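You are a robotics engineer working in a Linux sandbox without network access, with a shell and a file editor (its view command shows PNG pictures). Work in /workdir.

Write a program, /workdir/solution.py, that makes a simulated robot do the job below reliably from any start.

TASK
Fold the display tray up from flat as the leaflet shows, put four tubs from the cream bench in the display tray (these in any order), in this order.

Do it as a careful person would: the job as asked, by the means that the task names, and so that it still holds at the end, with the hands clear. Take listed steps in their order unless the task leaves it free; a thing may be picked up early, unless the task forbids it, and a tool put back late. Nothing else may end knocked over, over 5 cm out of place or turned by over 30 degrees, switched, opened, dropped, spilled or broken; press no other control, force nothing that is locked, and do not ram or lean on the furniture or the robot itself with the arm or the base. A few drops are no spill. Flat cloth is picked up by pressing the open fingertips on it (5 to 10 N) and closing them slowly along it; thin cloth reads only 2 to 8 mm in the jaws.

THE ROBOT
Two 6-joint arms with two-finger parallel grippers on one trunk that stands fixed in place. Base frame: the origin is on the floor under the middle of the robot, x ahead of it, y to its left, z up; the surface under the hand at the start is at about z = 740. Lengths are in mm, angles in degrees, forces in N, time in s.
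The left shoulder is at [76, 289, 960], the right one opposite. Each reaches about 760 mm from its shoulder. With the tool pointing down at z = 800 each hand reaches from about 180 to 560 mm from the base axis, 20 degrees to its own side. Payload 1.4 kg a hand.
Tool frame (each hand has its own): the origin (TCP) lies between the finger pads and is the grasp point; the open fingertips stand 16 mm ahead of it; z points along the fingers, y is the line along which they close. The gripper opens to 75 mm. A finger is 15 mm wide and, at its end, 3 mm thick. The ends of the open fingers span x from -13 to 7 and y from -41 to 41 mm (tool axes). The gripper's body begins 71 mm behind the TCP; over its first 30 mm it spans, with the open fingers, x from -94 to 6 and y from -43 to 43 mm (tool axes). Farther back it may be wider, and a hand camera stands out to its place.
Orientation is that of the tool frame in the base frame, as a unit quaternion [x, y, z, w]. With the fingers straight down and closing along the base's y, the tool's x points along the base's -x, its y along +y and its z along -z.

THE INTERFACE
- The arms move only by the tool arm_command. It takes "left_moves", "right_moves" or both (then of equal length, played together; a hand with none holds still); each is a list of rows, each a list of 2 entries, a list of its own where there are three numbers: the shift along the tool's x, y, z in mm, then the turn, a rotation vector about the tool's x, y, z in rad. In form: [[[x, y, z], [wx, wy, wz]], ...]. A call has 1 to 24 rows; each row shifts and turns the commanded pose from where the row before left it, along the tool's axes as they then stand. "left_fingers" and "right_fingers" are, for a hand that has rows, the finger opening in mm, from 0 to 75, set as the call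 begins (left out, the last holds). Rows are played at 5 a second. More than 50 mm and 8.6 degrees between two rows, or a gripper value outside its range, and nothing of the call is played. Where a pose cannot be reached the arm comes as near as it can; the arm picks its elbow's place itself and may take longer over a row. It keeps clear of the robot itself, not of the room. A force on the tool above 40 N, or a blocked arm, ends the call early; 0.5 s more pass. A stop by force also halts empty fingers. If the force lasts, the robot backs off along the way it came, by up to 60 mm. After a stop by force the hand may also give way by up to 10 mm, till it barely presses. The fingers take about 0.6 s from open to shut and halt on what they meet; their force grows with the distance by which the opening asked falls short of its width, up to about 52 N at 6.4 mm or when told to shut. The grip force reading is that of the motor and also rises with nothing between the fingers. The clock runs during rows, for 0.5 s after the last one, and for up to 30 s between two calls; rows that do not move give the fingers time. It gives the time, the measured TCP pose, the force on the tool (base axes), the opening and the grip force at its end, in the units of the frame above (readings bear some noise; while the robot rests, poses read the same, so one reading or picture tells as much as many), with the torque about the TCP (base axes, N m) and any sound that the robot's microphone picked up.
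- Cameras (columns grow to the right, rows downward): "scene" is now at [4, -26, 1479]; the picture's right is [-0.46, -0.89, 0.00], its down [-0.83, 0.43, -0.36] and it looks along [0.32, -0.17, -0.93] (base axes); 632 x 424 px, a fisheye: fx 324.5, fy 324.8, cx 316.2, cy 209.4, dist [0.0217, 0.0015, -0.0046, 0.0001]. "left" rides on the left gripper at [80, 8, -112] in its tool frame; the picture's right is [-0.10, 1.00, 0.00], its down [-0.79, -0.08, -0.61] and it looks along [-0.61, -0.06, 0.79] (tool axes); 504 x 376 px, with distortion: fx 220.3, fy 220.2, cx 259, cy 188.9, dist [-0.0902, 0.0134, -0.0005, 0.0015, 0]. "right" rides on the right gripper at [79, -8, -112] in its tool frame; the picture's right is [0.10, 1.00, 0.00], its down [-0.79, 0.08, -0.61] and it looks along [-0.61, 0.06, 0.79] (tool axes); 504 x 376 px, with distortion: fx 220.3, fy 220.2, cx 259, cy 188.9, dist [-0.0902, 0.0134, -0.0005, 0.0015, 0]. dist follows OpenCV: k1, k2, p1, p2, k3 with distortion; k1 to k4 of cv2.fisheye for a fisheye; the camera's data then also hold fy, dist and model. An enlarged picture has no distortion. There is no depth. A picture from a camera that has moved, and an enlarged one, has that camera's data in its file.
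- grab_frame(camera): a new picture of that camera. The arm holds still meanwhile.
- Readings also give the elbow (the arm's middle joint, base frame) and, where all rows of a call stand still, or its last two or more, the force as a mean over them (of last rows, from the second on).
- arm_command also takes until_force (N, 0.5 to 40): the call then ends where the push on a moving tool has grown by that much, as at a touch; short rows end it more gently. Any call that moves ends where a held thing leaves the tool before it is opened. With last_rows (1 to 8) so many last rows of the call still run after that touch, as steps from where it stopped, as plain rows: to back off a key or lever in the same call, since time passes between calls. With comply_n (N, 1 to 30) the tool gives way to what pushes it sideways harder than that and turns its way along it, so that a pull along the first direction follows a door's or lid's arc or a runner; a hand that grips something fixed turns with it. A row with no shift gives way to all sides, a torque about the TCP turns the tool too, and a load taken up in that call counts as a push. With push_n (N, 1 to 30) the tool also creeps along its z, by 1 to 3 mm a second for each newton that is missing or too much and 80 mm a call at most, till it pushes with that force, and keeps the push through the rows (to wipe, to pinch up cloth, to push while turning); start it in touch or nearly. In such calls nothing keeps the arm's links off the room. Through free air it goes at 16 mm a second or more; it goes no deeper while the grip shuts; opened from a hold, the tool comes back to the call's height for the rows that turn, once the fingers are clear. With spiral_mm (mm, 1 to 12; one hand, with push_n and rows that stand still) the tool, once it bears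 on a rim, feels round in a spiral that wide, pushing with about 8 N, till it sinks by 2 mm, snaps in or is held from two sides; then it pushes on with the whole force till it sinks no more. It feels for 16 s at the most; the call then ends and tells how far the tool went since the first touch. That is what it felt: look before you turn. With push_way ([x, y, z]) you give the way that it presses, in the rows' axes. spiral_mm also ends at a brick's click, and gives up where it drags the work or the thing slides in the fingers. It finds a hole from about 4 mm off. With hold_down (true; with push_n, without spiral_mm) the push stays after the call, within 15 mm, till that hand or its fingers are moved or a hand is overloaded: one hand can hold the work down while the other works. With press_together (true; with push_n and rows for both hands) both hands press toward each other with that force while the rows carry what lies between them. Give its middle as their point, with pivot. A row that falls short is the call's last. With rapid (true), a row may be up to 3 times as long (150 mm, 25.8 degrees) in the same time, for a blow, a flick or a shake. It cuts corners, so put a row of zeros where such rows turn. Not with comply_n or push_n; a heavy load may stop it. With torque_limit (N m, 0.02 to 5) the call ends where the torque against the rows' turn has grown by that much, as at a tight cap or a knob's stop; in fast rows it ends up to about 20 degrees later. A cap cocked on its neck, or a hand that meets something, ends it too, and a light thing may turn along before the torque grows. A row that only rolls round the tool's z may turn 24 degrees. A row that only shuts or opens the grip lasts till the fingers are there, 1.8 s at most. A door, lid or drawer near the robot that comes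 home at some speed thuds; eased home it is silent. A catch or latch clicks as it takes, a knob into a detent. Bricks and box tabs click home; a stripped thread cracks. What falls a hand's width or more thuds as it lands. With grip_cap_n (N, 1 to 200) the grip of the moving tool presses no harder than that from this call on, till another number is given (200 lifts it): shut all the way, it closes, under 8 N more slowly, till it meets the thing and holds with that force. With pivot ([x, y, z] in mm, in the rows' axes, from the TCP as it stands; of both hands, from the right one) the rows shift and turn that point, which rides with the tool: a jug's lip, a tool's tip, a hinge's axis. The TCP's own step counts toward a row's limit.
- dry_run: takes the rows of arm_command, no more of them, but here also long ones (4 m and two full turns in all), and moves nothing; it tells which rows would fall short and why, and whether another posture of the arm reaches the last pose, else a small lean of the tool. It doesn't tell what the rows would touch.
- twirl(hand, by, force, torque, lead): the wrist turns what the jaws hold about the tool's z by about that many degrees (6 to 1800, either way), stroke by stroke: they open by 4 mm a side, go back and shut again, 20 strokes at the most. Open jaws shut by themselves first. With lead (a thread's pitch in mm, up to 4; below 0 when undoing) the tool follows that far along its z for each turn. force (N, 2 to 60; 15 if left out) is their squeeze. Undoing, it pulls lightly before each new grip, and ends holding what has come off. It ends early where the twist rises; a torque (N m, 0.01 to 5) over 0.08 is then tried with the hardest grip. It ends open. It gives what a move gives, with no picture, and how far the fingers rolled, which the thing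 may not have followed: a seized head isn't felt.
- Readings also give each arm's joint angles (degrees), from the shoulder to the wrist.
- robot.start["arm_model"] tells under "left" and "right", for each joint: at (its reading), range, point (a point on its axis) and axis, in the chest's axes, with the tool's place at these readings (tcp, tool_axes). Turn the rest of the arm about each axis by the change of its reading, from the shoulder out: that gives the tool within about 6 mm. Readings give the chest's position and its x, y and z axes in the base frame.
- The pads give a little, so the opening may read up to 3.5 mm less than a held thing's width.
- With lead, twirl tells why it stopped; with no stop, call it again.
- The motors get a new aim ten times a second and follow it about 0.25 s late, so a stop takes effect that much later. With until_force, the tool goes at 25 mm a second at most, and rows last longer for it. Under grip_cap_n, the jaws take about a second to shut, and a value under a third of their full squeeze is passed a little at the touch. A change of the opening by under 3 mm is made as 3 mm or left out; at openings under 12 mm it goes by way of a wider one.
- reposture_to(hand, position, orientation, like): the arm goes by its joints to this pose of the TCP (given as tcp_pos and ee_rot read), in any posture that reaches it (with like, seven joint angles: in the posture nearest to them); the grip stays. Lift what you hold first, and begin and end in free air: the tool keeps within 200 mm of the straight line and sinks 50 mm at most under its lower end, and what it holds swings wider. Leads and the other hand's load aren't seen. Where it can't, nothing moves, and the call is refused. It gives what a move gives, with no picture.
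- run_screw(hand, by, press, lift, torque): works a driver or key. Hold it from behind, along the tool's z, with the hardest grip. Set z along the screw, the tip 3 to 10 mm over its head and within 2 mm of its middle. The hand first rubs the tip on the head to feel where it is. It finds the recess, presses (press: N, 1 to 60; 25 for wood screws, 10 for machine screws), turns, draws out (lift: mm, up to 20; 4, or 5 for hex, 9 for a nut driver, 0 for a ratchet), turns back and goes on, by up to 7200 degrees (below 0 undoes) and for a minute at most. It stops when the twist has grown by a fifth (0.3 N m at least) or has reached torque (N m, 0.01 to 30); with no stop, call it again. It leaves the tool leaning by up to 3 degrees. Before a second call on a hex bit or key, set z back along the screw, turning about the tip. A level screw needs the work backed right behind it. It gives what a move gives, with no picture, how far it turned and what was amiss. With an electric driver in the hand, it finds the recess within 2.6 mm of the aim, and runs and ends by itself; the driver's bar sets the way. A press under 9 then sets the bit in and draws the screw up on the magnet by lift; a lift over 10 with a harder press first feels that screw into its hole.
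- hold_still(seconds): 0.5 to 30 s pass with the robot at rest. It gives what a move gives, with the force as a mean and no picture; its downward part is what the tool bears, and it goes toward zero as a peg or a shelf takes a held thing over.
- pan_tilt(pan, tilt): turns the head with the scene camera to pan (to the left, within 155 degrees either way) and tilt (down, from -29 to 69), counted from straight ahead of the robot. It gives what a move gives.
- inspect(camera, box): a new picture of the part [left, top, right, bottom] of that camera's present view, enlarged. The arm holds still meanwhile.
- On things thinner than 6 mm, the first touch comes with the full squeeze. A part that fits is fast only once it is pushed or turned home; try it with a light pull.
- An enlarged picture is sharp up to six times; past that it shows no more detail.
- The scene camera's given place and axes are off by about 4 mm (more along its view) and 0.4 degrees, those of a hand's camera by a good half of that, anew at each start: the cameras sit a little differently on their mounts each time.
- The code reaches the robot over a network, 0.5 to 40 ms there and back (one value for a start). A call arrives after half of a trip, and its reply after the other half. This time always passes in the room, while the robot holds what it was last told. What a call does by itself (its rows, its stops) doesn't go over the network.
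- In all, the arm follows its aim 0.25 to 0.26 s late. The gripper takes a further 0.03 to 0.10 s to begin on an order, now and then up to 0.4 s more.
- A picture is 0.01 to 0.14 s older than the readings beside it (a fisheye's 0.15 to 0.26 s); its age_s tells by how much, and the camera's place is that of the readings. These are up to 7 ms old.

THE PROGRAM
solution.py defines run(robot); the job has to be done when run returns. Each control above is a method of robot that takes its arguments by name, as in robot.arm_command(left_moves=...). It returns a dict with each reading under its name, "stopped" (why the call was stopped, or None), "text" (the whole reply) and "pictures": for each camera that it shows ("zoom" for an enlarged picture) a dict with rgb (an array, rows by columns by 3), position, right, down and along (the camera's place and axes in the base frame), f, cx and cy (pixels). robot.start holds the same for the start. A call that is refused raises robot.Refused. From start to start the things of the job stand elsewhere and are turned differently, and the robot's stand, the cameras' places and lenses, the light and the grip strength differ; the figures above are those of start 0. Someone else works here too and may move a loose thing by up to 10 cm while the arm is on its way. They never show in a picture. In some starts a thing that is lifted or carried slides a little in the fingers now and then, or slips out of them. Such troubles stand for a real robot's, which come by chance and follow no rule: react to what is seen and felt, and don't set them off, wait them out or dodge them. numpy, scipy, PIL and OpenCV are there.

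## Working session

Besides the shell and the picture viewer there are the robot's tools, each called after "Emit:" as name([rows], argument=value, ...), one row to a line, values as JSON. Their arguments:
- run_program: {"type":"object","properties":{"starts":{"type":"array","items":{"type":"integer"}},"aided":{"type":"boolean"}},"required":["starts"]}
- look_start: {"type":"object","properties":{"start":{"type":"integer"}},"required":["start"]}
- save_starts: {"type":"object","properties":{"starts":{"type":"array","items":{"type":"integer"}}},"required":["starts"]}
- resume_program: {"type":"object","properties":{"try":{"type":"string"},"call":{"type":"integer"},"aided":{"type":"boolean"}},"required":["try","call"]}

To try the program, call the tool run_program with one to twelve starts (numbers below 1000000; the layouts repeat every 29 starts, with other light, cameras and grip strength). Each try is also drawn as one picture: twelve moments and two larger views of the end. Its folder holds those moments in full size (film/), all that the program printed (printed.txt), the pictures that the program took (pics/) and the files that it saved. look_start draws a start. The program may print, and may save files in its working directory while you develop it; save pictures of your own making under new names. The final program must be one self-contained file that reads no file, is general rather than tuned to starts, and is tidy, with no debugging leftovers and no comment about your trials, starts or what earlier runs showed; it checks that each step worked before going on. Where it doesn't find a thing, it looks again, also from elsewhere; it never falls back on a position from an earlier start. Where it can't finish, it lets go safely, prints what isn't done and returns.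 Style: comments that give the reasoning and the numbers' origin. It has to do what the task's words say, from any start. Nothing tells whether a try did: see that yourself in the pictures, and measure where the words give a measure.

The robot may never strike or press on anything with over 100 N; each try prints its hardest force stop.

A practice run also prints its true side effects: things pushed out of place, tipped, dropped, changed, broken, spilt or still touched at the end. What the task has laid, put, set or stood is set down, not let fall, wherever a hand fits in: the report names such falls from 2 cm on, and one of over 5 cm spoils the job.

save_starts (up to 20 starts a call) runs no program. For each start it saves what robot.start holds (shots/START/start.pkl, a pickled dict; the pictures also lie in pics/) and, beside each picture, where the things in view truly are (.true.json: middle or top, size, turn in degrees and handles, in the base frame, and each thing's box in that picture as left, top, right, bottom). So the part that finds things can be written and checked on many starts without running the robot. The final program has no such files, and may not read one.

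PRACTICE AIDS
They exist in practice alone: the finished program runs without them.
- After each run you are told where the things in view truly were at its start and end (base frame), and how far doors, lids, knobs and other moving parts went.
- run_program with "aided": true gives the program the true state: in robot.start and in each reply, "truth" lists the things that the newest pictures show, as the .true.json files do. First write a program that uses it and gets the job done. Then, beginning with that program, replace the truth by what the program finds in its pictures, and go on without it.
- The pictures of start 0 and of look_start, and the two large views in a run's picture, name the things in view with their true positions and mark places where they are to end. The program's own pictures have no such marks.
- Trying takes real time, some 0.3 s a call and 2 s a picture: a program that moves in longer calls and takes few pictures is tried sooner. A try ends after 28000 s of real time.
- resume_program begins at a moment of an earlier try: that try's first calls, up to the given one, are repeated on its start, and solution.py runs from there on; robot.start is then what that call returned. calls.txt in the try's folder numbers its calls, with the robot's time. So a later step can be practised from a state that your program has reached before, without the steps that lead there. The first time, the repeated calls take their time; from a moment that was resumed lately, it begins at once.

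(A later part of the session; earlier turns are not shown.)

```bash
cd /workdir; wc -l fin/*.py; cat fin/a_base.py
```

```text
  771 fin/a_base.py
  176 fin/b_motion.py
  826 fin/c_job.py
 1773 total
"""Fold the display tray up from its flat blank, then stand the four tubs in it.

A crease in this card springs back by 70 degrees or so, so every panel that has to stay up
on its own is first folded far past upright. One hand always pins the base while the other
folds, and both work best on the sides of the tray that face left and right. Hence the plan:

  1. find the blank, and calibrate the arms and cameras against its outline;
  2. stand the tubs aside, out of the way of the blank and the hands;
  3. slide the blank round until its long walls face left and right;
  4. fold up each long wall and fold in its two ears;
  5. swivel the tray by a quarter turn;
  6. raise each end wall, roll it over the ears and press its tabs into their slots;
  7. stand the tubs in the tray, two by two.

After every step the robot looks at the bench and picks the next step from what it sees, so a
step that missed, or a thing that was moved, is simply dealt with again.
Lengths are in mm, forces in N, and angles in degrees unless they are joint or hinge states.
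"""
from collections import Counter, namedtuple
from contextlib import suppress

import cv2
import numpy as np
from scipy.ndimage import map_coordinates, maximum_filter1d
from scipy.spatial.transform import Rotation

BENCH = 740.0
HANDS = ("right", "left")
SIDE = {"left": 1, "right": -1}
OTHER = {"left": "right", "right": "left"}
UP = np.array([0.0, 0.0, 1.0])
DOWN = np.diag([-1.0, 1.0, -1.0])  # fingers down, closing along y, camera toward the robot
TIP = 16.0                         # the fingertips stand this far ahead of the TCP


class Interrupted(Exception):
    """A step cannot go on as planned; the robot backs off and looks again."""


class Slipped(Interrupted):
    """What was between the fingers has left them."""


class Unfinished(Exception):
    """The job cannot be finished."""


# ---------------------------------------------------------------- geometry

def rot(vector):
    return cv2.Rodrigues(np.array(vector, float))[0]


def rotvec(R):
    return Rotation.from_matrix(R).as_rotvec()


def rot_x(degrees):
    return rot([np.radians(degrees), 0, 0])


def rot_y(degrees):
    return rot([0, np.radians(degrees), 0])


def rot_z(degrees):
    return rot([0, 0, np.radians(degrees)])


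def norm(v):
    return np.linalg.norm(v, axis=-1)


def unit(v):
    return np.asarray(v, float) / max(norm(v), 1e-9)


def heading(v):
    return np.degrees(np.arctan2(v[1], v[0]))


def wrap(angle, period):
    return (angle + period / 2) % period - period / 2


def degrees_between(A, B):
    return np.degrees(norm(rotvec(A.T @ B)))


def on_bench(xy, height=0.0):
    """The point or points at this height over the bench."""
    xy = np.asarray(xy, float)
    return np.concatenate([xy, np.full(xy.shape[:-1] + (1,), BENCH + height)], -1)


def grid(centre, half, step):
    a = np.arange(-half, half + 1e-6, step)
    return np.stack(np.meshgrid(a, a), -1).reshape(-1, 2) + centre


def distance_to_segment(points, a, b):
    share = np.clip((points - a) @ (b - a) / max(norm(b - a) ** 2, 1e-9), 0, 1)
    return norm(points - a - np.multiply.outer(share, b - a))


def carried_to(offset):
    """Maps a small motion (shift, turn) of one point of a body to that of a point nearby."""
    T = np.eye(6)
    T[:3, 3:] = -np.cross(offset, np.eye(3)).T
    return T


class Arm:
    """Kinematics of one arm: a turret, three parallel pitch joints and a two-axis wrist."""

    JOINTS = [0, 1, 3, 4, 5, 6]  # the third joint of the model is fixed
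    BODY = 205.0                 # a wrist nearer than this to its turret meets the trunk

    def __init__(self, model, chest):
        self.q0 = np.radians(np.array(model["at"])[self.JOINTS])
        self.limits = np.radians(np.array(model["range"])[self.JOINTS])
        self.limits[2, 0] += np.radians(20)  # a straighter elbow has no reach in reserve
        self.points = np.array(model["point"], float)[self.JOINTS] + chest
        self.axes = np.array([unit(a) for a in np.array(model["axis"])[self.JOINTS]])
        self.p0 = np.array(model["tcp"], float) + chest
        U, _, V = np.linalg.svd(np.array(model["tool_axes"], float).T)
        self.R0 = U @ V
        self.turret = self.points[0, :2]
        # The last two axes meet in the wrist point, which moves in the plane of the pitch joints.
        along = np.linalg.lstsq(np.c_[self.axes[4], -self.axes[5]],
                                self.points[5] - self.points[4], rcond=None)[0][0]
        wrist = self.points[4] + along * self.axes[4]
        self.wrist = self.R0.T @ (wrist - self.p0)
        radial = np.cross(self.axes[1], UP)
        self.azimuth = np.arctan2(radial[1], radial[0])
        plane = [complex((p[:2] - self.turret) @ radial[:2], p[2])
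                 for p in (*self.points[1:4], wrist)]
        self.shoulder, self.links = plane[0], np.diff(plane)
        self.pointing = complex(self.R0[:, 2] @ radial, self.R0[2, 2])

    def chain(self, q):
        """The tool's pose, and a point on and the direction of each joint's axis."""
        R, t, points, axes = np.eye(3), np.zeros(3), [], []
        for axis, point, turn in zip(self.axes, self.points, q - self.q0):
            points.append(R @ point + t)
            axes.append(R @ axis)
            R = R @ rot(axis * turn)
            t = points[-1] - R @ point
        return R @ self.p0 + t, R @ self.R0, np.array(points), np.array(axes)

    def pose(self, q):
        return self.chain(q)[:2]

    def jacobian(self, q):
        p, _, points, axes = self.chain(q)
        return np.vstack([np.cross(axes, p - points).T, axes.T])

    def gravity(self, q):
        """Torque (N m) on each joint from rough link masses; only its pattern matters."""
        p, R, points, axes = self.chain(q)
        masses = [(1, 1.4, points[1:3].mean(0)), (2, 1.0, points[2:4].mean(0)),
                  (3, 0.45, points[3:5].mean(0)), (4, 0.4, p + R @ [-44, 0, -160]),
                  (5, 0.7, p + R @ [-35, 0, -95])]
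        torque = np.zeros(6)
        for link, mass, centre in masses:
            moments = np.cross(centre - points, -9.81e-3 * mass * UP)
            torque[:link + 1] += (moments * axes).sum(1)[:link + 1]
        return torque

    def solve(self, p, R):
        """Elbow-up joint angles for a pose, or None beyond the reach."""
        wrist = p + R @ self.wrist
        out = wrist[:2] - self.turret
        azimuth = np.arctan2(out[1], out[0])
        turn = complex(R[:2, 2] @ unit(out), R[2, 2]) / self.pointing
        turn /= max(abs(turn), 1e-9)
        span = complex(norm(out), wrist[2]) - self.links[2] * turn - self.shoulder
        a, b, c = abs(self.links[0]), abs(self.links[1]), abs(span)
        if not abs(a - b) + 20 < c < a + b:
            return None
        upper = a * np.exp(1j * (np.angle(span) + np.arccos((a * a + c * c - b * b) / (2 * a * c))))
        pitch = -np.angle([upper / self.links[0], (span - upper) / self.links[1], turn])
        rest = (rot(UP * (azimuth - self.azimuth)) @ rot(self.axes[1] * pitch[2])).T @ R

        def about(axis, v, w):
            return np.arctan2(axis @ np.cross(v, w), v @ w - (axis @ v) * (axis @ w))

        fifth = about(self.axes[4], self.R0[:, 2], rest[:, 2])
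        sixth = about(self.axes[5], self.R0[:, 0], rot(-self.axes[4] * fifth) @ rest[:, 0])
        q = self.q0 + [(azimuth - self.azimuth) * np.sign(self.axes[0, 2]),
                       *np.diff(pitch, prepend=0), fifth, sixth]
        middle = self.limits.mean(1)
        return middle + wrap(q - middle, 2 * np.pi)

    def slack(self, p, R):
        """Degrees left to the nearest joint limit; 3 mm to the trunk count as one degree."""
        q = self.solve(p, R)
        if q is None:
            return -99.0
        joints = np.degrees(np.minimum(q - self.limits[:, 0], self.limits[:, 1] - q)).min()
        return min(joints, (norm((p + R @ self.wrist)[:2] - self.turret) - self.BODY) / 3)


# ---------------------------------------------------------------- pictures

# Axes (right, down, along) and place of each hand's camera in its tool frame.
MOUNT = {h: np.c_[unit([-0.1 * g, 0.995, 0]), unit([-0.786, -0.08 * g, -0.613]),
                  unit([-0.61, -0.063 * g, 0.79])] for h, g in SIDE.items()}
MOUNT_PLACE = {h: np.array([79.5, 8.0 * g, -112.0]) for h, g in SIDE.items()}


def project(pic, points):
    """Base-frame points to pixels, for pinhole, radially distorted and fisheye cameras."""
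    d = np.asarray(points, float) - pic["position"]
    z = np.maximum(d @ pic["along"], 1e-3)
    x, y = d @ pic["right"] / z, d @ pic["down"] / z
    r2 = x * x + y * y
    if pic.get("model") == "fisheye":
        r = np.sqrt(r2) + 1e-12
        t = np.arctan(r)
        scale = t * np.polyval([*pic["dist"][::-1], 1], t * t) / r
        x, y = x * scale, y * scale
    elif pic.get("model") == "radial":
        k1, k2, p1, p2, k3 = pic["dist"]
        scale = 1 + r2 * (k1 + r2 * (k2 + r2 * k3))
        x, y = (x * scale + 2 * p1 * x * y + p2 * (r2 + 2 * x * x),
                y * scale + p1 * (r2 + 2 * y * y) + 2 * p2 * x * y)
    return np.stack([x * pic["f"] + pic["cx"], y * pic.get("fy", pic["f"]) + pic["cy"]], -1)


def in_view(pic, points):
    """Within 60 degrees of the camera's axis, where its lens model holds."""
    d = points - pic["position"]
    return d @ pic["along"] > 0.5 * norm(d)


def sample(image, pixels, outside=0.0, order=1):
    return map_coordinates(image, [pixels[..., 1], pixels[..., 0]], order=order, cval=outside)


def displaced(pic, error):
    """The picture with its camera shifted and turned by this error."""
    R = rot(error[3:])
    return {**pic, "position": pic["position"] + error[:3],
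            **{axis: R @ pic[axis] for axis in ("right", "down", "along")}}


def tealness(rgb):
    """Above 0.1 on the card's faces; near or below 0 on its cut edges, the bench and the arms."""
    f = cv2.GaussianBlur(rgb.astype("f4"), (0, 0), 0.7)
    return ((f[..., 1] + f[..., 2]) / 2 - f[..., 0]) / (f.sum(-1) + 30)


def redness(rgb):
    """0.2 on a tub's orange and 0.15 in its glare; 0 on the cream bench and below that on teal."""
    f = cv2.GaussianBlur(rgb.astype("f4"), (0, 0), 0.6)
    return (f[..., 0] - f[..., 1]) / (f.sum(-1) + 30)


def orangeness(rgb):
    """1 on a tub's orange, 0 on the bench, the brown floor and the tan edges of the card."""
    return np.clip((redness(rgb) - 0.09) / 0.08, 0, 1)


class TopView:
    """The scene picture laid on the bench's plane, x down the rows and y along them."""

    CELL = 4.0
    CORNER = np.array([40.0, -640.0])
    SHAPE = (225, 320)  # 900 by 1280 mm: all that the hands can reach

    def __init__(self, pic):
        self.eye = pic["position"]
        self.places = np.moveaxis(np.indices(self.SHAPE), 0, -1) * self.CELL + self.CORNER
        pixels = project(pic, on_bench(self.places)).astype("f4")
        self.rgb = cv2.remap(pic["rgb"], pixels[..., 0], pixels[..., 1], cv2.INTER_LINEAR)
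        # Closing the gaps of up to 24 mm takes in cut edges, slots and deep shade.
        teal = (tealness(self.rgb) > 0.09).astype("u1")
        self.teal = cv2.morphologyEx(teal, cv2.MORPH_CLOSE, disc(3)) > 0

    def cells(self, xy):
        return (np.asarray(xy) - self.CORNER)[..., ::-1] / self.CELL

    def cover(self, bodies):
        """The cells that these convex bodies hide from the camera."""
        mask = np.zeros(self.SHAPE, "u1")
        for points in bodies:
            d = points - self.eye
            shadow = self.eye[:2] + d[:, :2] * (BENCH - self.eye[2]) / d[:, 2:]
            fill_hull(mask, self.cells(shadow))
        return mask


def fill_hull(mask, pixels):
    cv2.fillConvexPoly(mask, cv2.convexHull(np.round(pixels * 8).astype("i4")), 1, shift=3)


def disc(radius):
    return cv2.getStructuringElement(cv2.MORPH_ELLIPSE, (2 * radius + 1,) * 2)


class BenchMap:
    """How far each place is from the bench's edge, and from the leaflet that stands on it."""

    def __init__(self, view, blank):
        self.view = view
        rgb = cv2.GaussianBlur(view.rgb.astype("f4"), (0, 0), 1)
        things = cv2.dilate(blank | (orangeness(view.rgb) > 0.3), disc(4)) > 0
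        # Most of a ring round the blank is bench. Shade and the lens darken it by up to a
        # quarter but keep its hue; the floor is darker still and the walls differ in hue.
        ring = (cv2.dilate(blank, disc(20)) > 0) & ~things
        ratio = rgb / np.median(rgb[ring], axis=0)
        level = ratio.mean(-1)
        alike = (level > 0.74) & (np.ptp(ratio, axis=-1) < 0.13 * level)
        alike = cv2.morphologyEx(alike.astype("u1"), cv2.MORPH_OPEN, disc(3))
        labels = cv2.connectedComponents(alike | things)[1]
        own = labels == np.bincount(labels[blank > 0]).argmax()
        # The bench is convex, which cuts off a part of the blank that overhangs its edge.
        hull = np.zeros_like(alike)
        fill_hull(hull, np.argwhere(own & (alike > 0))[:, ::-1])
        bench = hull & cv2.morphologyEx(own.astype("u1"), cv2.MORPH_CLOSE, disc(6))
        # The leaflet stands beyond the blank. It shows by its teal drawings, some of them pale,
        # which lie within 60 mm of each other and have a margin of 30 mm round them.
        drawings = (tealness(view.rgb) > 0.03) & (cv2.dilate(blank, disc(6)) == 0)
        drawings &= view.places[..., 0] > view.places[blank > 0, 0].mean()
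        drawings = cv2.morphologyEx(drawings.astype("u1"), cv2.MORPH_OPEN, disc(2))
        groups = cv2.connectedComponents(cv2.dilate(drawings, disc(8)))[1] * drawings
        leaflet = np.zeros_like(alike)
        if groups[view.teal].any():
            boldest = 1 + np.bincount(groups[view.teal])[1:].argmax()
            fill_hull(leaflet, np.argwhere(groups == boldest)[:, ::-1])
        self.leaflet = np.minimum(self.depth(1 - leaflet), 1000) - 30
        bench |= hull & (self.leaflet < 30)
        self.edge = self.depth(bench) - self.depth(1 - bench)

    def depth(self, mask):
        return cv2.distanceTransform(mask, cv2.DIST_L2, 5) * self.view.CELL

    def to_edge(self, xy):
        return sample(self.edge, self.view.cells(xy), -100)

    def to_leaflet(self, xy):
        return sample(self.leaflet, self.view.cells(xy), -100)


# ---------------------------------------------------------------- the tubs

TUB_RADIUS, TUB_HEIGHT = 24.5, 80.0


def tub_rings(pic, orange, places):
    """A function that gives the orange share of a ring round an upright tub at each place.

    The ring's angles count from the tub's far side, as seen from the camera."""
    away = places - pic["position"][:2]
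    azimuth = np.arctan2(away[:, 1], away[:, 0])[:, None]

    def ring(radius, height, angles):
        a = azimuth + np.radians(angles)
        points = on_bench(places[:, None] + radius * np.stack([np.cos(a), np.sin(a)], -1), height)
        # What lies outside the picture speaks neither for nor against a tub.
< truncated lines 367-460 >
..., np.array(tangents)


PANELS = lay_out_panels()
HINGES = list(PANELS)[1:]
SAMPLES = {name: outline_samples(panel.outline) for name, panel in PANELS.items()}


def panel_frames(state):
    """Pose of each panel for a tray state: x, y, yaw and the hinge angles, in radians."""
    frames = {"base": (rot(UP * state[2]), on_bench(state[:2]))}
    for name, angle in zip(HINGES, state[3:]):
        panel = PANELS[name]
        R, t = frames[panel.parent]
        M = rot(np.multiply(panel.axis, angle))
        frames[name] = (R @ M, R @ (panel.pivot - M @ panel.pivot) + t)
    return frames


def panel_edges(state):
    """For each panel, its outline on the lower face and on the upper face, and the direction."""
    edges = []
    for name, (R, t) in panel_frames(state).items():
        points, tangents = SAMPLES[name]
        lower = points @ R.T + t
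        edges.append(np.array([lower, lower + CARD * R[:, 2], tangents @ R.T]))
    return edges


def panel_bodies(state):
    return [np.vstack(edge[:2]) for edge in panel_edges(state)]


def normals(pic, points, tangents):
    """Unit normals of the outline in the picture, and the pixels per mm along it."""
    d = project(pic, points + tangents) - project(pic, points)
    scale = norm(d) + 1e-9
    return np.c_[d[:, 1], -d[:, 0]] / scale[:, None], scale


def silhouette(pic, state):
    """The outline samples on the tray's silhouette: face, index, pixel and outward normal."""
    mask = np.zeros(pic["rgb"].shape[:2], "u1")
    for body in panel_bodies(state):
        body = body[in_view(pic, body)]
        if len(body) > 2:
            fill_hull(mask, project(pic, body))
    lower, upper, tangents = np.concatenate(panel_edges(state), axis=1)
    a, b = project(pic, lower), project(pic, upper)
    across, scale = normals(pic, lower, tangents)
    usable = in_view(pic, lower) & (scale > 0.25 * pic["f"] / norm(lower - pic["position"]))
    parts = []
    for normal in (across, -across):
        face = (((b - a) * normal).sum(1) > 0).astype(int)
        pixels = np.where(face[:, None], b, a)
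        free = [sample(mask, pixels + k * normal, 1, order=0) == 0 for k in (2, 5)]
        keep = np.flatnonzero(usable & free[0] & free[1])
        parts.append((face[keep], keep, pixels[keep], normal[keep]))
    return [np.concatenate(pair) for pair in zip(*parts)]


def find_edges(red, teal, pixels, normal, reach, beyond):
    """Along each normal, the steepest rise in red that has teal before it and none beyond.

    The print and the cut edges also rise in red, but the teal goes on behind them."""
    steps = np.arange(-reach, reach + 0.01, 0.5)

    def along(image, offsets):
        line = np.add.outer(steps, offsets)
        return sample(image, pixels[:, None, None] + line[..., None] * normal[:, None, None], np.nan)

    r, t = along(red, [-4, -1, 1, 4]), along(teal, [-4, *np.linspace(4, max(beyond, 4), 5)])
    rise = np.nan_to_num(r[..., 2] - r[..., 1])
    valid = (t[..., 0] > 0.07) & ~(t[..., 1:] > 0.04).any(-1) & (r[..., 3] > r[..., 0] + 25)
    score = np.where(valid, rise, 0) * (1 - 0.5 * np.abs(steps) / reach)
    i, j = np.arange(len(pixels)), score.argmax(1).clip(1, len(steps) - 2)
    a, b, c = rise[i, j - 1], rise[i, j], rise[i, j + 1]
    peak = steps[j] + 0.5 * np.clip(0.5 * (a - c) / np.minimum(a - 2 * b + c, -1e-6), -1, 1)
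    return pixels + normal * peak[:, None], score[i, j] > 10


def cut_edge_fit(pic, teal, state, name):
    """How well the tan top edge of a wall or an ear shows where this state puts it (0 to 1)."""
    points, tangents = SAMPLES[name]
    top = np.abs(points[:, 1]) > 113
    top &= np.abs(points[:, 0]) > 100 if name[0] == "ear" else np.abs(points[:, 0]) < 80
    R, t = panel_frames(state)[name]
    points = (points[top] + UP * CARD / 2) @ R.T + t
    step = normals(pic, points, tangents[top] @ R.T)[0]
    step *= (pic["f"] / norm(points - pic["position"]))[:, None]
    pixels = project(pic, points)
    on, beside = ([sample(teal, pixels + mm * step, 0.05) for mm in offsets]
                  for offsets in ((-1, 0, 1), (-4.5, 4.5)))
    return np.mean((np.min(on, 0) < 0.06) & (np.max(beside, 0) > 0.09))


def find_fingertips(pic, expected):
    """Pixels of the two dark fingertips, which point up the picture, or None."""
    grey = cv2.GaussianBlur(pic["rgb"][..., 1].astype("f4"), (0, 0), 0.8)
    mm = pic["f"] / 150  # the tips are 150 mm from the camera
    tips = []
    for u, v in expected:
        x0, y0 = max(int(u - 9 * mm), 0), max(int(v - 9 * mm), 0)
        patch = grey[y0:int(v + 14 * mm), x0:int(u + 9 * mm)]
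        ground = np.percentile(patch[:int(3 * mm)], 20)
        finger = np.percentile(patch[-int(4 * mm):], 15)
        if ground < finger + 35:
            return None
        # The slits in the card are as dark as a finger, but only 1 mm wide.
        dark = cv2.morphologyEx((patch < (ground + finger) / 2).astype("u1"), cv2.MORPH_OPEN, disc(int(mm)))
        count, labels, stats, _ = cv2.connectedComponentsWithStats(dark)
        if count < 2:
            return None
        rows, columns = np.nonzero(labels == 1 + stats[1:, cv2.CC_STAT_AREA].argmax())
        if rows.min() < 2:
            return None
        tips.append([x0 + columns[rows < rows.min() + 1.5 * mm].mean(), y0 + rows.min() - 0.5])
    return np.array(tips)


class Belief:
    """One Kalman filter over the errors of the arms and cameras and the state of the tray.

    The hands truly lie several degrees off their readings, which is over 10 mm at the
    fingertips, and a 3 mm edge has to be met. So each arm has, in this order: six joint
    offsets, six joint sags per N m, its base's error and its camera's error."""

    ARM = {"left": np.arange(0, 24), "right": np.arange(24, 48)}
    SCENE, TRAY = np.arange(48, 54), np.arange(54, 69)
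    PLAY = np.arange(69, 75)  # what the model leaves out: new for each picture
    SIZE = 75

    def __init__(self, arms):
        self.arms = arms
        rad = np.radians
        arm = np.r_[rad([1, 2, 2, 2.5, 1, 2.5]), rad([0.01, 0.15, 0.15, 0.5, 0.5, 0.3]),
                    2, 2, 2, rad([0.4] * 3), 1.5, 1.5, 3, rad([0.25] * 3)]
        spread = np.r_[arm, arm, 3, 3, 5, rad([0.4] * 3), 50, 50, 0.3, [1e-4] * 12, [1] * 6]
        self.x, self.P = np.zeros(self.SIZE), np.diag(spread ** 2)
        self.rise = dict.fromkeys(HANDS, 0.0)  # of the fingertips over where the pictures put them

    @property
    def tray(self):
        return self.x[self.TRAY]

    @property
    def centre(self):
        return self.tray[:2]

    @property
    def yaw(self):
        return np.degrees(self.tray[2])

    def hinge(self, *name):
        return np.degrees(self.tray[3 + HINGES.index(name)])

    def reset(self, index, value, spread):
        self.P[index, :] = self.P[:, index] = 0
        self.P[index, index] = np.square(spread)
        self.x[index] = value

    def set_pose(self, centre, yaw, spread):
        """Forgets the tray's pose; a spread in mm stands for 0.4 degrees per mm as well."""
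        self.reset(self.TRAY[:3], [*centre, np.radians(yaw)], [spread, spread, spread * 0.007])

    def set_hinge(self, name, degrees, spread=3):
        self.reset(self.TRAY[3 + HINGES.index(name)], np.radians(degrees), np.radians(spread))

    def hand_map(self, hand, p, R):
        """The matrix that turns the state into the hand's error (shift, turn) at this reading."""
        arm, A = self.arms[hand], np.zeros((6, self.SIZE))
        q = arm.solve(p, R)
        if q is not None:
            J = arm.jacobian(q)
            A[:, self.ARM[hand][:18]] = np.c_[J, J * arm.gravity(q), carried_to(p - arm.points[0])]
        return A

    def true_pose(self, hand, p, R):
        error = self.hand_map(hand, p, R) @ self.x
        return p + error[:3] + UP * self.rise[hand], rot(error[3:]) @ R

    def reading_for(self, hand, p, R):
        """What the hand has to read in order to be truly at this pose."""
        reading = (p, R)
        for _ in range(2):
            error = self.hand_map(hand, *reading) @ self.x
            reading = (p - error[:3] - UP * self.rise[hand], rot(-error[3:]) @ R)
        return reading

    def feel_height(self, hand, believed, known):
        """The pictures leave the fingertips' height 2 mm in doubt, and a touch only 1 mm."""
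        self.rise[hand] += 0.7 * np.clip(known - believed, -5, 5)

    def camera_map(self, pic, hand=None, reading=None):
        """The matrix that turns the state into the error of the scene camera or a hand's."""
        if hand is None:
            return np.eye(self.SIZE)[self.SCENE]
        self.reset(self.PLAY, 0, np.r_[[0.6] * 3, np.radians([0.25] * 3)])
        A = self.hand_map(hand, *reading)
        A[:, self.PLAY] = np.eye(6)
        A = carried_to(pic["position"] - reading[0]) @ A
        A[:, self.ARM[hand][18:]] = np.kron(np.eye(2), reading[1] @ MOUNT[hand])
        return A

    def corrected(self, pic, hand=None, reading=None):
        return displaced(pic, self.camera_map(pic, hand, reading) @ self.x)

    def see_fingertips(self, pic, hand, reading, opening):
        """Ties the hand's camera to its own fingertips (at x = 6 in the tool's frame)."""
        p, R = reading
        tips = np.array([p + R @ [6, g * (opening / 2 + 1.2), TIP] for g in (1, -1)])
        index, axes = self.ARM[hand][18:], np.kron(np.eye(2), R @ MOUNT[hand])

        def pixels(error):
            return project(displaced(pic, axes @ error), tips).ravel()

        expected = pixels(self.x[index])
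        seen = find_fingertips(pic, expected.reshape(2, 2))
        if seen is None:
            return False
        J = np.zeros((4, self.SIZE))
        J[:, index] = np.array([pixels(self.x[index] + d) - expected
                                for d in np.eye(6) * 1e-4]).T / 1e-4
        firmness = np.linalg.inv(J @ self.P @ J.T + np.eye(4) * (0.12 * pic["f"] / 150) ** 2)
        miss = seen.ravel() - expected
        if miss @ firmness @ miss > 25:  # five standard deviations: that is not a fingertip
            return False
        gain = self.P @ J.T @ firmness
        self.x = self.x + gain @ miss
        self.P = self.P - gain @ J @ self.P
        return True

    def see_tray(self, pic, hand=None, reading=None, least=0.35):
        """Fits the silhouette, coarse to fine. A fit is refused if less than the least share of
        the outline was found, or if it lies more than nine standard deviations off."""
        M = np.vstack([self.camera_map(pic, hand, reading), np.eye(self.SIZE)[self.TRAY]])
        prior, C = M @ self.x, M @ self.P @ M.T
        firmness, z = np.linalg.inv(C), prior
        red = cv2.GaussianBlur(pic["rgb"][..., 0].astype("f4"), (0, 0), 0.6)
        teal = tealness(pic["rgb"])
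        mm = pic["f"] / (220 if hand else 900)  # pixels per mm at the usual distance
        for reach in (24, 24, 12, 6, 3, 3) if hand else (16, 12, 6, 3, 3):
            face, index, pixels, normal = silhouette(displaced(pic, z[:6]), z[6:])
            if len(index) < 20:
                return False
            edge, found = find_edges(red, teal, pixels, normal, max(reach * mm, 3), min(reach, 12) * mm)

            def misfit(z):
                points = np.concatenate(panel_edges(z[6:]), axis=1)[face, index]
                return ((project(displaced(pic, z[:6]), points) - edge) * normal).sum(1)[found]

            r = misfit(z)
            J = np.zeros((len(r), len(z)))
            for j in np.flatnonzero(np.diag(C) > 4e-8):
                J[:, j] = (misfit(z + np.eye(len(z))[j] * 1e-4) - r) / 1e-4
            scale, dz = max(reach / 6, 0.6) * mm, np.zeros(len(z))
            for _ in range(5):
                # Cauchy weights shed what the hands hide; three neighbours count as one sample.
                weight = 1 / (3 * (scale ** 2 + (r + J @ dz) ** 2))
                H = (J.T * weight) @ J
                dz = -np.linalg.solve(H + firmness, (J.T * weight) @ r + firmness @ (z - prior))
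            z, r = z + dz, r + J @ dz
        self.quality = (np.abs(r) < 1.5 * mm).sum() / len(index), (z - prior) @ firmness @ (z - prior)
        if self.quality[0] < least or self.quality[1] > 80:
            return False
        gain = self.P @ M.T @ firmness
        self.x = self.x + gain @ (z - prior)
        P = self.P - gain @ (C - np.linalg.inv(H + firmness)) @ gain.T
        self.P = (P + P.T) / 2
        return True

    def search_tray(self, view):
        """Slides the tray's shape over the whole top view at every yaw, and takes the best."""
        evidence = np.where(view.teal, 1, -1).astype("f4")
        pad = 60  # cells: half the blank's diagonal and the walls' parallax
        evidence = cv2.copyMakeBorder(evidence, *[pad] * 4, cv2.BORDER_CONSTANT, value=-1)
        best = (0, None, None)
        middle = view.places.mean((0, 1))
        column, row = np.round(view.cells(middle)).astype(int)
        for yaw in self.yaw + np.arange(-90, 90, 4):
            mask = view.cover(panel_bodies(np.r_[middle, np.radians(yaw), self.tray[3:]]))
            shape = np.pad(mask, pad)[row:row + 2 * pad + 1, column:column + 2 * pad + 1]
            fit = cv2.matchTemplate(evidence, shape.astype("f4"), cv2.TM_CCORR) / shape.sum()
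            if fit.max() > best[0]:
                best = (fit.max(), view.places[np.unravel_index(fit.argmax(), fit.shape)], yaw)
        if best[1] is not None:
            self.set_pose(best[1], best[2], 12)
        return best[1] is not None

    def classify_end(self, view, end):
        """Tells by the teal that it shows whether an end is shut, half rolled or lying open."""
        names = [(part, end) for part in ("outer", "top", "inner")]
        shapes = [(90, 90, 90), (48, 50, 60), (48, 50, 15), *((angle, 3, 3) for angle in range(0, 61, 10))]
        evidence, scores = np.where(view.teal, 1, -1), []
        for shape in shapes:
            state = self.tray
            state[[3 + HINGES.index(name) for name in names]] = np.radians(shape)
            scores.append((evidence * view.cover(panel_bodies(state))).sum())
        # A half rolled end covers 350 cells more than a shut one, but may be seen edge-on with
        # only half of them teal. So a shut end must leave three quarters of them bare.
        scores[0] -= 175
        best = int(np.argmax(scores))
        for name, angle in zip(names, shapes[best]):
            self.set_hinge(name, angle, spread=6 if best else 1)

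    def measure_hinge(self, pic, name, angles):
        """Takes for a wall or an ear the angle at which its top edge shows best."""
        teal, state, fits = tealness(pic["rgb"]), self.tray, []
        for angle in angles:
            state[3 + HINGES.index(name)] = np.radians(angle)
            fits.append(cut_edge_fit(pic, teal, state, name))
        fits = np.array(fits)
        if fits.max() < 0.5:
            return False
        best = (np.abs(angles - angles[fits.argmax()]) < 10) & (fits > fits.max() - 0.15)
        self.set_hinge(name, angles[best].mean(), 2)
        return True
```

```bash
cd /workdir; sed -n 355,465p fin/a_base.py
```

```text
    away = places - pic["position"][:2]
    azimuth = np.arctan2(away[:, 1], away[:, 0])[:, None]

    def ring(radius, height, angles):
        a = azimuth + np.radians(angles)
        points = on_bench(places[:, None] + radius * np.stack([np.cos(a), np.sin(a)], -1), height)
        # What lies outside the picture speaks neither for nor against a tub.
        return np.where(in_view(pic, points), sample(orange, project(pic, points), 0.3), 0.3).mean(1)

    return ring


def tub_fit(pic, orange, places, margin):
    """Near 1 where orange ends at the lid's far rim and at the near side of the foot."""
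    ring = tub_rings(pic, orange, places)
    far, near = np.arange(-90, 91, 15), np.arange(120, 241, 15)
    lid = ring(TUB_RADIUS - margin, TUB_HEIGHT, far) - ring(TUB_RADIUS + margin, TUB_HEIGHT, far)
    foot = ring(TUB_RADIUS - margin, 14, near) - ring(TUB_RADIUS + margin, 0, near)
    inside = np.minimum(ring(TUB_RADIUS / 2, TUB_HEIGHT, np.arange(0, 360, 45)),
                        ring(TUB_RADIUS - margin, TUB_HEIGHT, near))
    return 0.55 * lid + 0.25 * foot + 0.2 * inside


def find_tubs(pic, centre, half):
    """Places of the upright tubs within a square."""
    orange = orangeness(pic["rgb"])
    places = grid(centre, half, 4)
    places = places[sample(orange, project(pic, on_bench(places, TUB_HEIGHT))) > 0.2]
    fit = tub_fit(pic, orange, places, 4.5) if len(places) else np.zeros(1)
    tubs = []
    while fit.max() > 0.55:
        rough = places[fit.argmax()]
        near = grid(rough, 5, 0.5)
        fine = tub_fit(pic, orange, near, 2.5)
        tubs.append(np.average(near, axis=0, weights=np.maximum(fine - fine.max() + 0.03, 0)))
        fit[norm(places - rough) < 42] = 0
    return tubs


def find_lids(pic, centre):
    """Places of the upright tubs in the tray, whose walls hide their feet.

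    A lid is a disc that is reddish all over, and the label has a teal band 15 mm below it."""
    places, top = grid(centre, 80, 2), TUB_HEIGHT + CARD
    ring = tub_rings(pic, (redness(pic["rgb"]) > 0.06).astype("f4"), places)
    fit = np.min([ring(radius, top, np.arange(0, 360, 15)) for radius in (7, 14, 21)], axis=0)
    fit -= 0.5 * ring(TUB_RADIUS, top - 15, np.arange(130, 231, 10))
    lids = []
    while fit.max() > 0.8:
        near = norm(places - places[fit.argmax()]) < 42
        lids.append(places[near & (fit > fit.max() - 0.05)].mean(0))
        fit[near] = 0
    return lids


# ---------------------------------------------------------------- the blank

# The tray's frame has X along the long walls, Y across them, and its origin under the base's
# middle. Sizes are those of the blank's outline and creases as the cameras show them.
CARD = 3.0
WALL_CREASE, EAR_CREASE, END_CREASE = 81.5, 85.0, 88.3
WALL = 48.0    # height of every wall
FLAP = 100.7   # outer wall, top strip and inner wall together
Panel = namedtuple("Panel", "parent pivot axis outline")


def lay_out_panels():
    def box(x0, x1, y0, y1):
        return [(x0, -y0), (x1, -y1), (x1, y1), (x0, y0)]

    panels = {"base": Panel(None, None, None, box(-END_CREASE, END_CREASE, *[WALL_CREASE] * 2))}
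    wall = [(-85.3, WALL_CREASE), (85.3, WALL_CREASE), (85.3, 129.5), (-85.3, 129.5)]
    ear = [(85, 84), (158, 84), (162.2, 88), (162.2, 112), (137, 124.2), (85, 127.6)]
    for sy in (-1, 1):
        panels["wall", sy] = Panel("base", (0, WALL_CREASE * sy, CARD / 2), (sy, 0, 0),
                                   np.multiply(wall, (1, sy)))
        for sx in (-1, 1):
            panels["ear", sy, sx] = Panel(("wall", sy), (EAR_CREASE * sx, 0, CARD / 2), (0, -sx, 0),
                                          np.multiply(ear, (sx, sy)))
    for sx in (-1, 1):
        parent = "base"
        for name, *size in (("outer", END_CREASE, 136.3, 82.8, 82.8),
                            ("top", 136.3, 143.1, 78.6, 78.6), ("inner", 143.1, 189, 78.6, 76.1)):
            panels[name, sx] = Panel(parent, (size[0] * sx, 0, CARD / 2), (0, -sx, 0),
                                     np.multiply(box(*size), (sx, 1)))
            parent = (name, sx)
    return panels


def outline_samples(outline):
    """Points every 5 mm round a panel, and the outline's direction there; the tabs are left out."""
    corners = np.c_[outline, np.zeros(len(outline))]
    points, tangents = [], []
    for a, b in zip(corners, np.roll(corners, -1, 0)):
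        count = int(norm(b - a) / 5)
        for i in range(count):
            p = a + (b - a) * (i + 0.5) / count
            if not (abs(p[0]) > 188 and 24 < abs(p[1]) < 62):
                points.append(p)
                tangents.append(unit(b - a))
    return np.array(points), np.array(tangents)


PANELS = lay_out_panels()
HINGES = list(PANELS)[1:]
SAMPLES = {name: outline_samples(panel.outline) for name, panel in PANELS.items()}


def panel_frames(state):
    """Pose of each panel for a tray state: x, y, yaw and the hinge angles, in radians."""
    frames = {"base": (rot(UP * state[2]), on_bench(state[:2]))}
```

```bash
cd /workdir; cat fin/b_motion.py
```

```text
# ---------------------------------------------------------------- moving the hands

# A true pose of the TCP, and the force that the tool is to exert at one of its points.
Aim = namedtuple("Aim", "p R force at", defaults=(None, (0, 0, TIP)))


class Hands:
    """Moves the hands through true poses, leading the soft joints by their load and friction."""

    STIFFNESS = np.array([250, 300, 220, 22, 15, 10.0])      # N m per rad of each joint's give
    FRICTION = np.radians([0.08, 0.28, 0.2, 0.6, 0.6, 0.7])  # how far each trails its aim
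    ROW_MM, ROW_DEGREES = 38, 5.5  # the limits of a row, less room for that lead

    def __init__(self, robot, arms, belief):
        self.robot, self.arms, self.belief = robot, arms, belief
        self.reply = robot.start
        self.clicks = 0
        self.meant, self.sent, self.lead = {}, {}, {}
        for hand in HANDS:
            self.count_from(hand, self.reading(hand))

    def count_from(self, hand, pose):
        """Rows are relative, so the commanded pose has to be tracked here."""
        self.meant[hand] = self.sent[hand] = pose
        self.lead[hand] = np.zeros(6)

    def reading(self, hand):
        return (np.array(self.reply[hand + "_tcp_pos"], float),
                Rotation.from_quat(self.reply[hand + "_ee_rot"]).as_matrix())

    def pose(self, hand):
        return self.belief.true_pose(hand, *self.reading(hand))

    def opening(self, hand):
        return self.reply[hand + "_gripper_width"]

    def command_for(self, hand, aim):
        """The joints are springs: to push, the command lies beyond the pose by their give."""
        arm = self.arms[hand]
        p, R = self.belief.reading_for(hand, aim.p, aim.R)
        q = arm.solve(p, R)
        if aim.force is None or q is None:
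            return p, R
        torque = arm.jacobian(q).T @ np.r_[aim.force, np.cross(R @ aim.at, aim.force)] / 1000
        return arm.pose(q + torque / self.STIFFNESS)

    def reaches(self, hand, aims, spare=2):
        return all(self.arms[hand].slack(*self.command_for(hand, aim)) > spare for aim in aims)

    def row(self, hand, pose):
        arm = self.arms[hand]
        before, after = arm.solve(*self.meant[hand]), arm.solve(*pose)
        self.meant[hand] = pose
        if before is not None and after is not None:
            self.lead[hand] = np.clip(self.lead[hand] + 2 * (after - before),
                                      -self.FRICTION, self.FRICTION)
            pose = arm.pose(after + self.lead[hand])
        (p, R), self.sent[hand] = self.sent[hand], pose
        return [(R.T @ (pose[0] - p)).tolist(), rotvec(R.T @ pose[1]).tolist()]

    def play(self, paths, fingers=None, **options):
        """Plays one commanded pose a row; a hand whose path has ended waits for the other."""
        options.update({hand + "_fingers": opening for hand, opening in (fingers or {}).items()})
        length = max(map(len, paths.values()))
        for first in range(0, length, 24):
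            before = dict(self.meant), dict(self.sent), dict(self.lead)
            rows = {hand + "_moves": [self.row(hand, path[min(i, len(path) - 1)])
                                      for i in range(first, min(first + 24, length))]
                    for hand, path in paths.items()}
            try:
                self.reply = self.robot.arm_command(**rows, **options)
            except self.robot.Refused as refusal:
                self.meant, self.sent, self.lead = before
                raise Interrupted(f"refused: {refusal}") from None
            self.clicks += self.reply["text"].count("click")
            if self.reply["stopped"] or "out of reach" in self.reply["text"]:
                for hand in paths:
                    self.count_from(hand, self.reading(hand))
                reason = self.reply["stopped"] or "a pose is out of reach"
                raise (Slipped if "left the tool" in reason else Interrupted)(reason)

    def move(self, aims, step=30, **options):
        """Straight lines through each hand's aims, at most step mm a row."""
        paths = {}
        for hand, stops in aims.items():
            paths[hand] = path = []
            p, R = self.meant[hand]
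            for aim in [stops] if isinstance(stops, Aim) else stops:
                p1, R1 = self.command_for(hand, aim)
                count = 1 + int(max(norm(p1 - p) / step, degrees_between(R, R1) / self.ROW_DEGREES))
                path += [(p + (p1 - p) * u, R @ rot(rotvec(R.T @ R1) * u))
                         for u in np.arange(1, count + 1) / count]
                p, R = p1, R1
        self.play(paths, **options)

    def swing(self, aims, **options):
        """Through free air in joint space, where no limit can lie between two reachable poses."""
        paths = {}
        for hand, aim in aims.items():
            arm = self.arms[hand]
            if not self.reaches(hand, [aim], 0):
                raise Interrupted(f"the {hand} hand cannot get to {aim.p.round()}")
            q0, q1 = arm.solve(*self.meant[hand]), arm.solve(*self.command_for(hand, aim))
            if q0 is None:
                q0 = np.radians(self.reply[hand + "_joint angles"])[Arm.JOINTS]
            tenths = [arm.pose(q) for q in np.linspace(q0, q1, 11)]
            pace = max(max(norm(a[0] - b[0]) / self.ROW_MM, degrees_between(a[1], b[1]) / self.ROW_DEGREES)
                       for a, b in zip(tenths, tenths[1:]))
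            paths[hand] = [arm.pose(q) for q in np.linspace(q0, q1, int(10 * pace) + 2)[1:]]
        self.play(paths, **options)

    def grip(self, hand, opening, force=200, rows=1):
        self.play({hand: [self.meant[hand]] * rows}, {hand: opening}, grip_cap_n=force)

    def shut(self, hand):
        """Makes one blunt tip of the two fingers."""
        self.grip(hand, 0)
        if self.opening(hand) > 1:
            raise Interrupted("something is caught between the fingers")

    def settle(self, hand):
        """Sends the hand, in free air, to where it is: the commanded pose is then known exactly."""
        p, R = self.reading(hand)
        try:
            self.reply = self.robot.reposture_to(
                hand=hand, position=p.tolist(), orientation=Rotation.from_matrix(R).as_quat().tolist(),
                like=list(self.reply[hand + "_joint angles"]))
        except self.robot.Refused:
            pass
        self.count_from(hand, (p, R))


def toward(degrees):
    """Unit vector in a side's frame, turned up from outward about the side's crease."""
    return np.array([np.cos(np.radians(degrees)), 0, np.sin(np.radians(degrees))])


class Side:
    """One side of the tray: U points outward through it, V along it, and Z up from the bench."""

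    def __init__(self, belief, outward, sign, stretch=0):
        self.belief, self.outward, self.sign, self.stretch = belief, np.array(outward), sign, stretch
        self.along = np.cross(self.outward, [0, 0, 1]) * sign

    @classmethod
    def facing(cls, belief, hand):
        """The side that faces this hand, with V pointing away from the robot."""
        outward = max([(1, 0, 0), (-1, 0, 0), (0, 1, 0), (0, -1, 0)],
                      key=lambda axis: (rot_z(belief.yaw) @ axis)[1] * SIDE[hand])
        # Upright, a hand serves a tray up to 500 mm from its turret. Each degree of lean
        # toward the robot adds 3 mm to that, as the wrist is 180 mm from the fingertips.
        distance = max(norm(belief.centre - arm.turret) for arm in belief.arms.values())
        return cls(belief, outward, SIDE[hand], max(distance - 500, 0) / 3)

    @property
    def axes(self):
        return rot_z(self.belief.yaw) @ np.c_[self.outward, self.along, UP]

    def point(self, *place):
        return on_bench(self.belief.centre) + self.axes @ place

    def aim(self, place, lean, back=0, force=None, offset=0):
        """Fingertips at this place, closing along U, with the hand's camera on the -V side.

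        The hand leans outward by lean and toward -V by back. The offset moves the working
        point outward from between the fingertips, onto one finger."""
        A = self.axes @ rot_y(lean) @ rot_x(back + self.stretch)
        y, z = A[:, 0] * self.sign, -A[:, 2]
        R, at = np.c_[np.cross(y, z), y, z], np.array([0, offset * self.sign, TIP])
        return Aim(self.point(*place) - R @ at, R, None if force is None else self.axes @ force, at)

    def place_of(self, pose, offset=0):
        p, R = pose
        return self.axes.T @ (p + R @ [0, offset * self.sign, TIP] - self.point(0, 0, 0))
```

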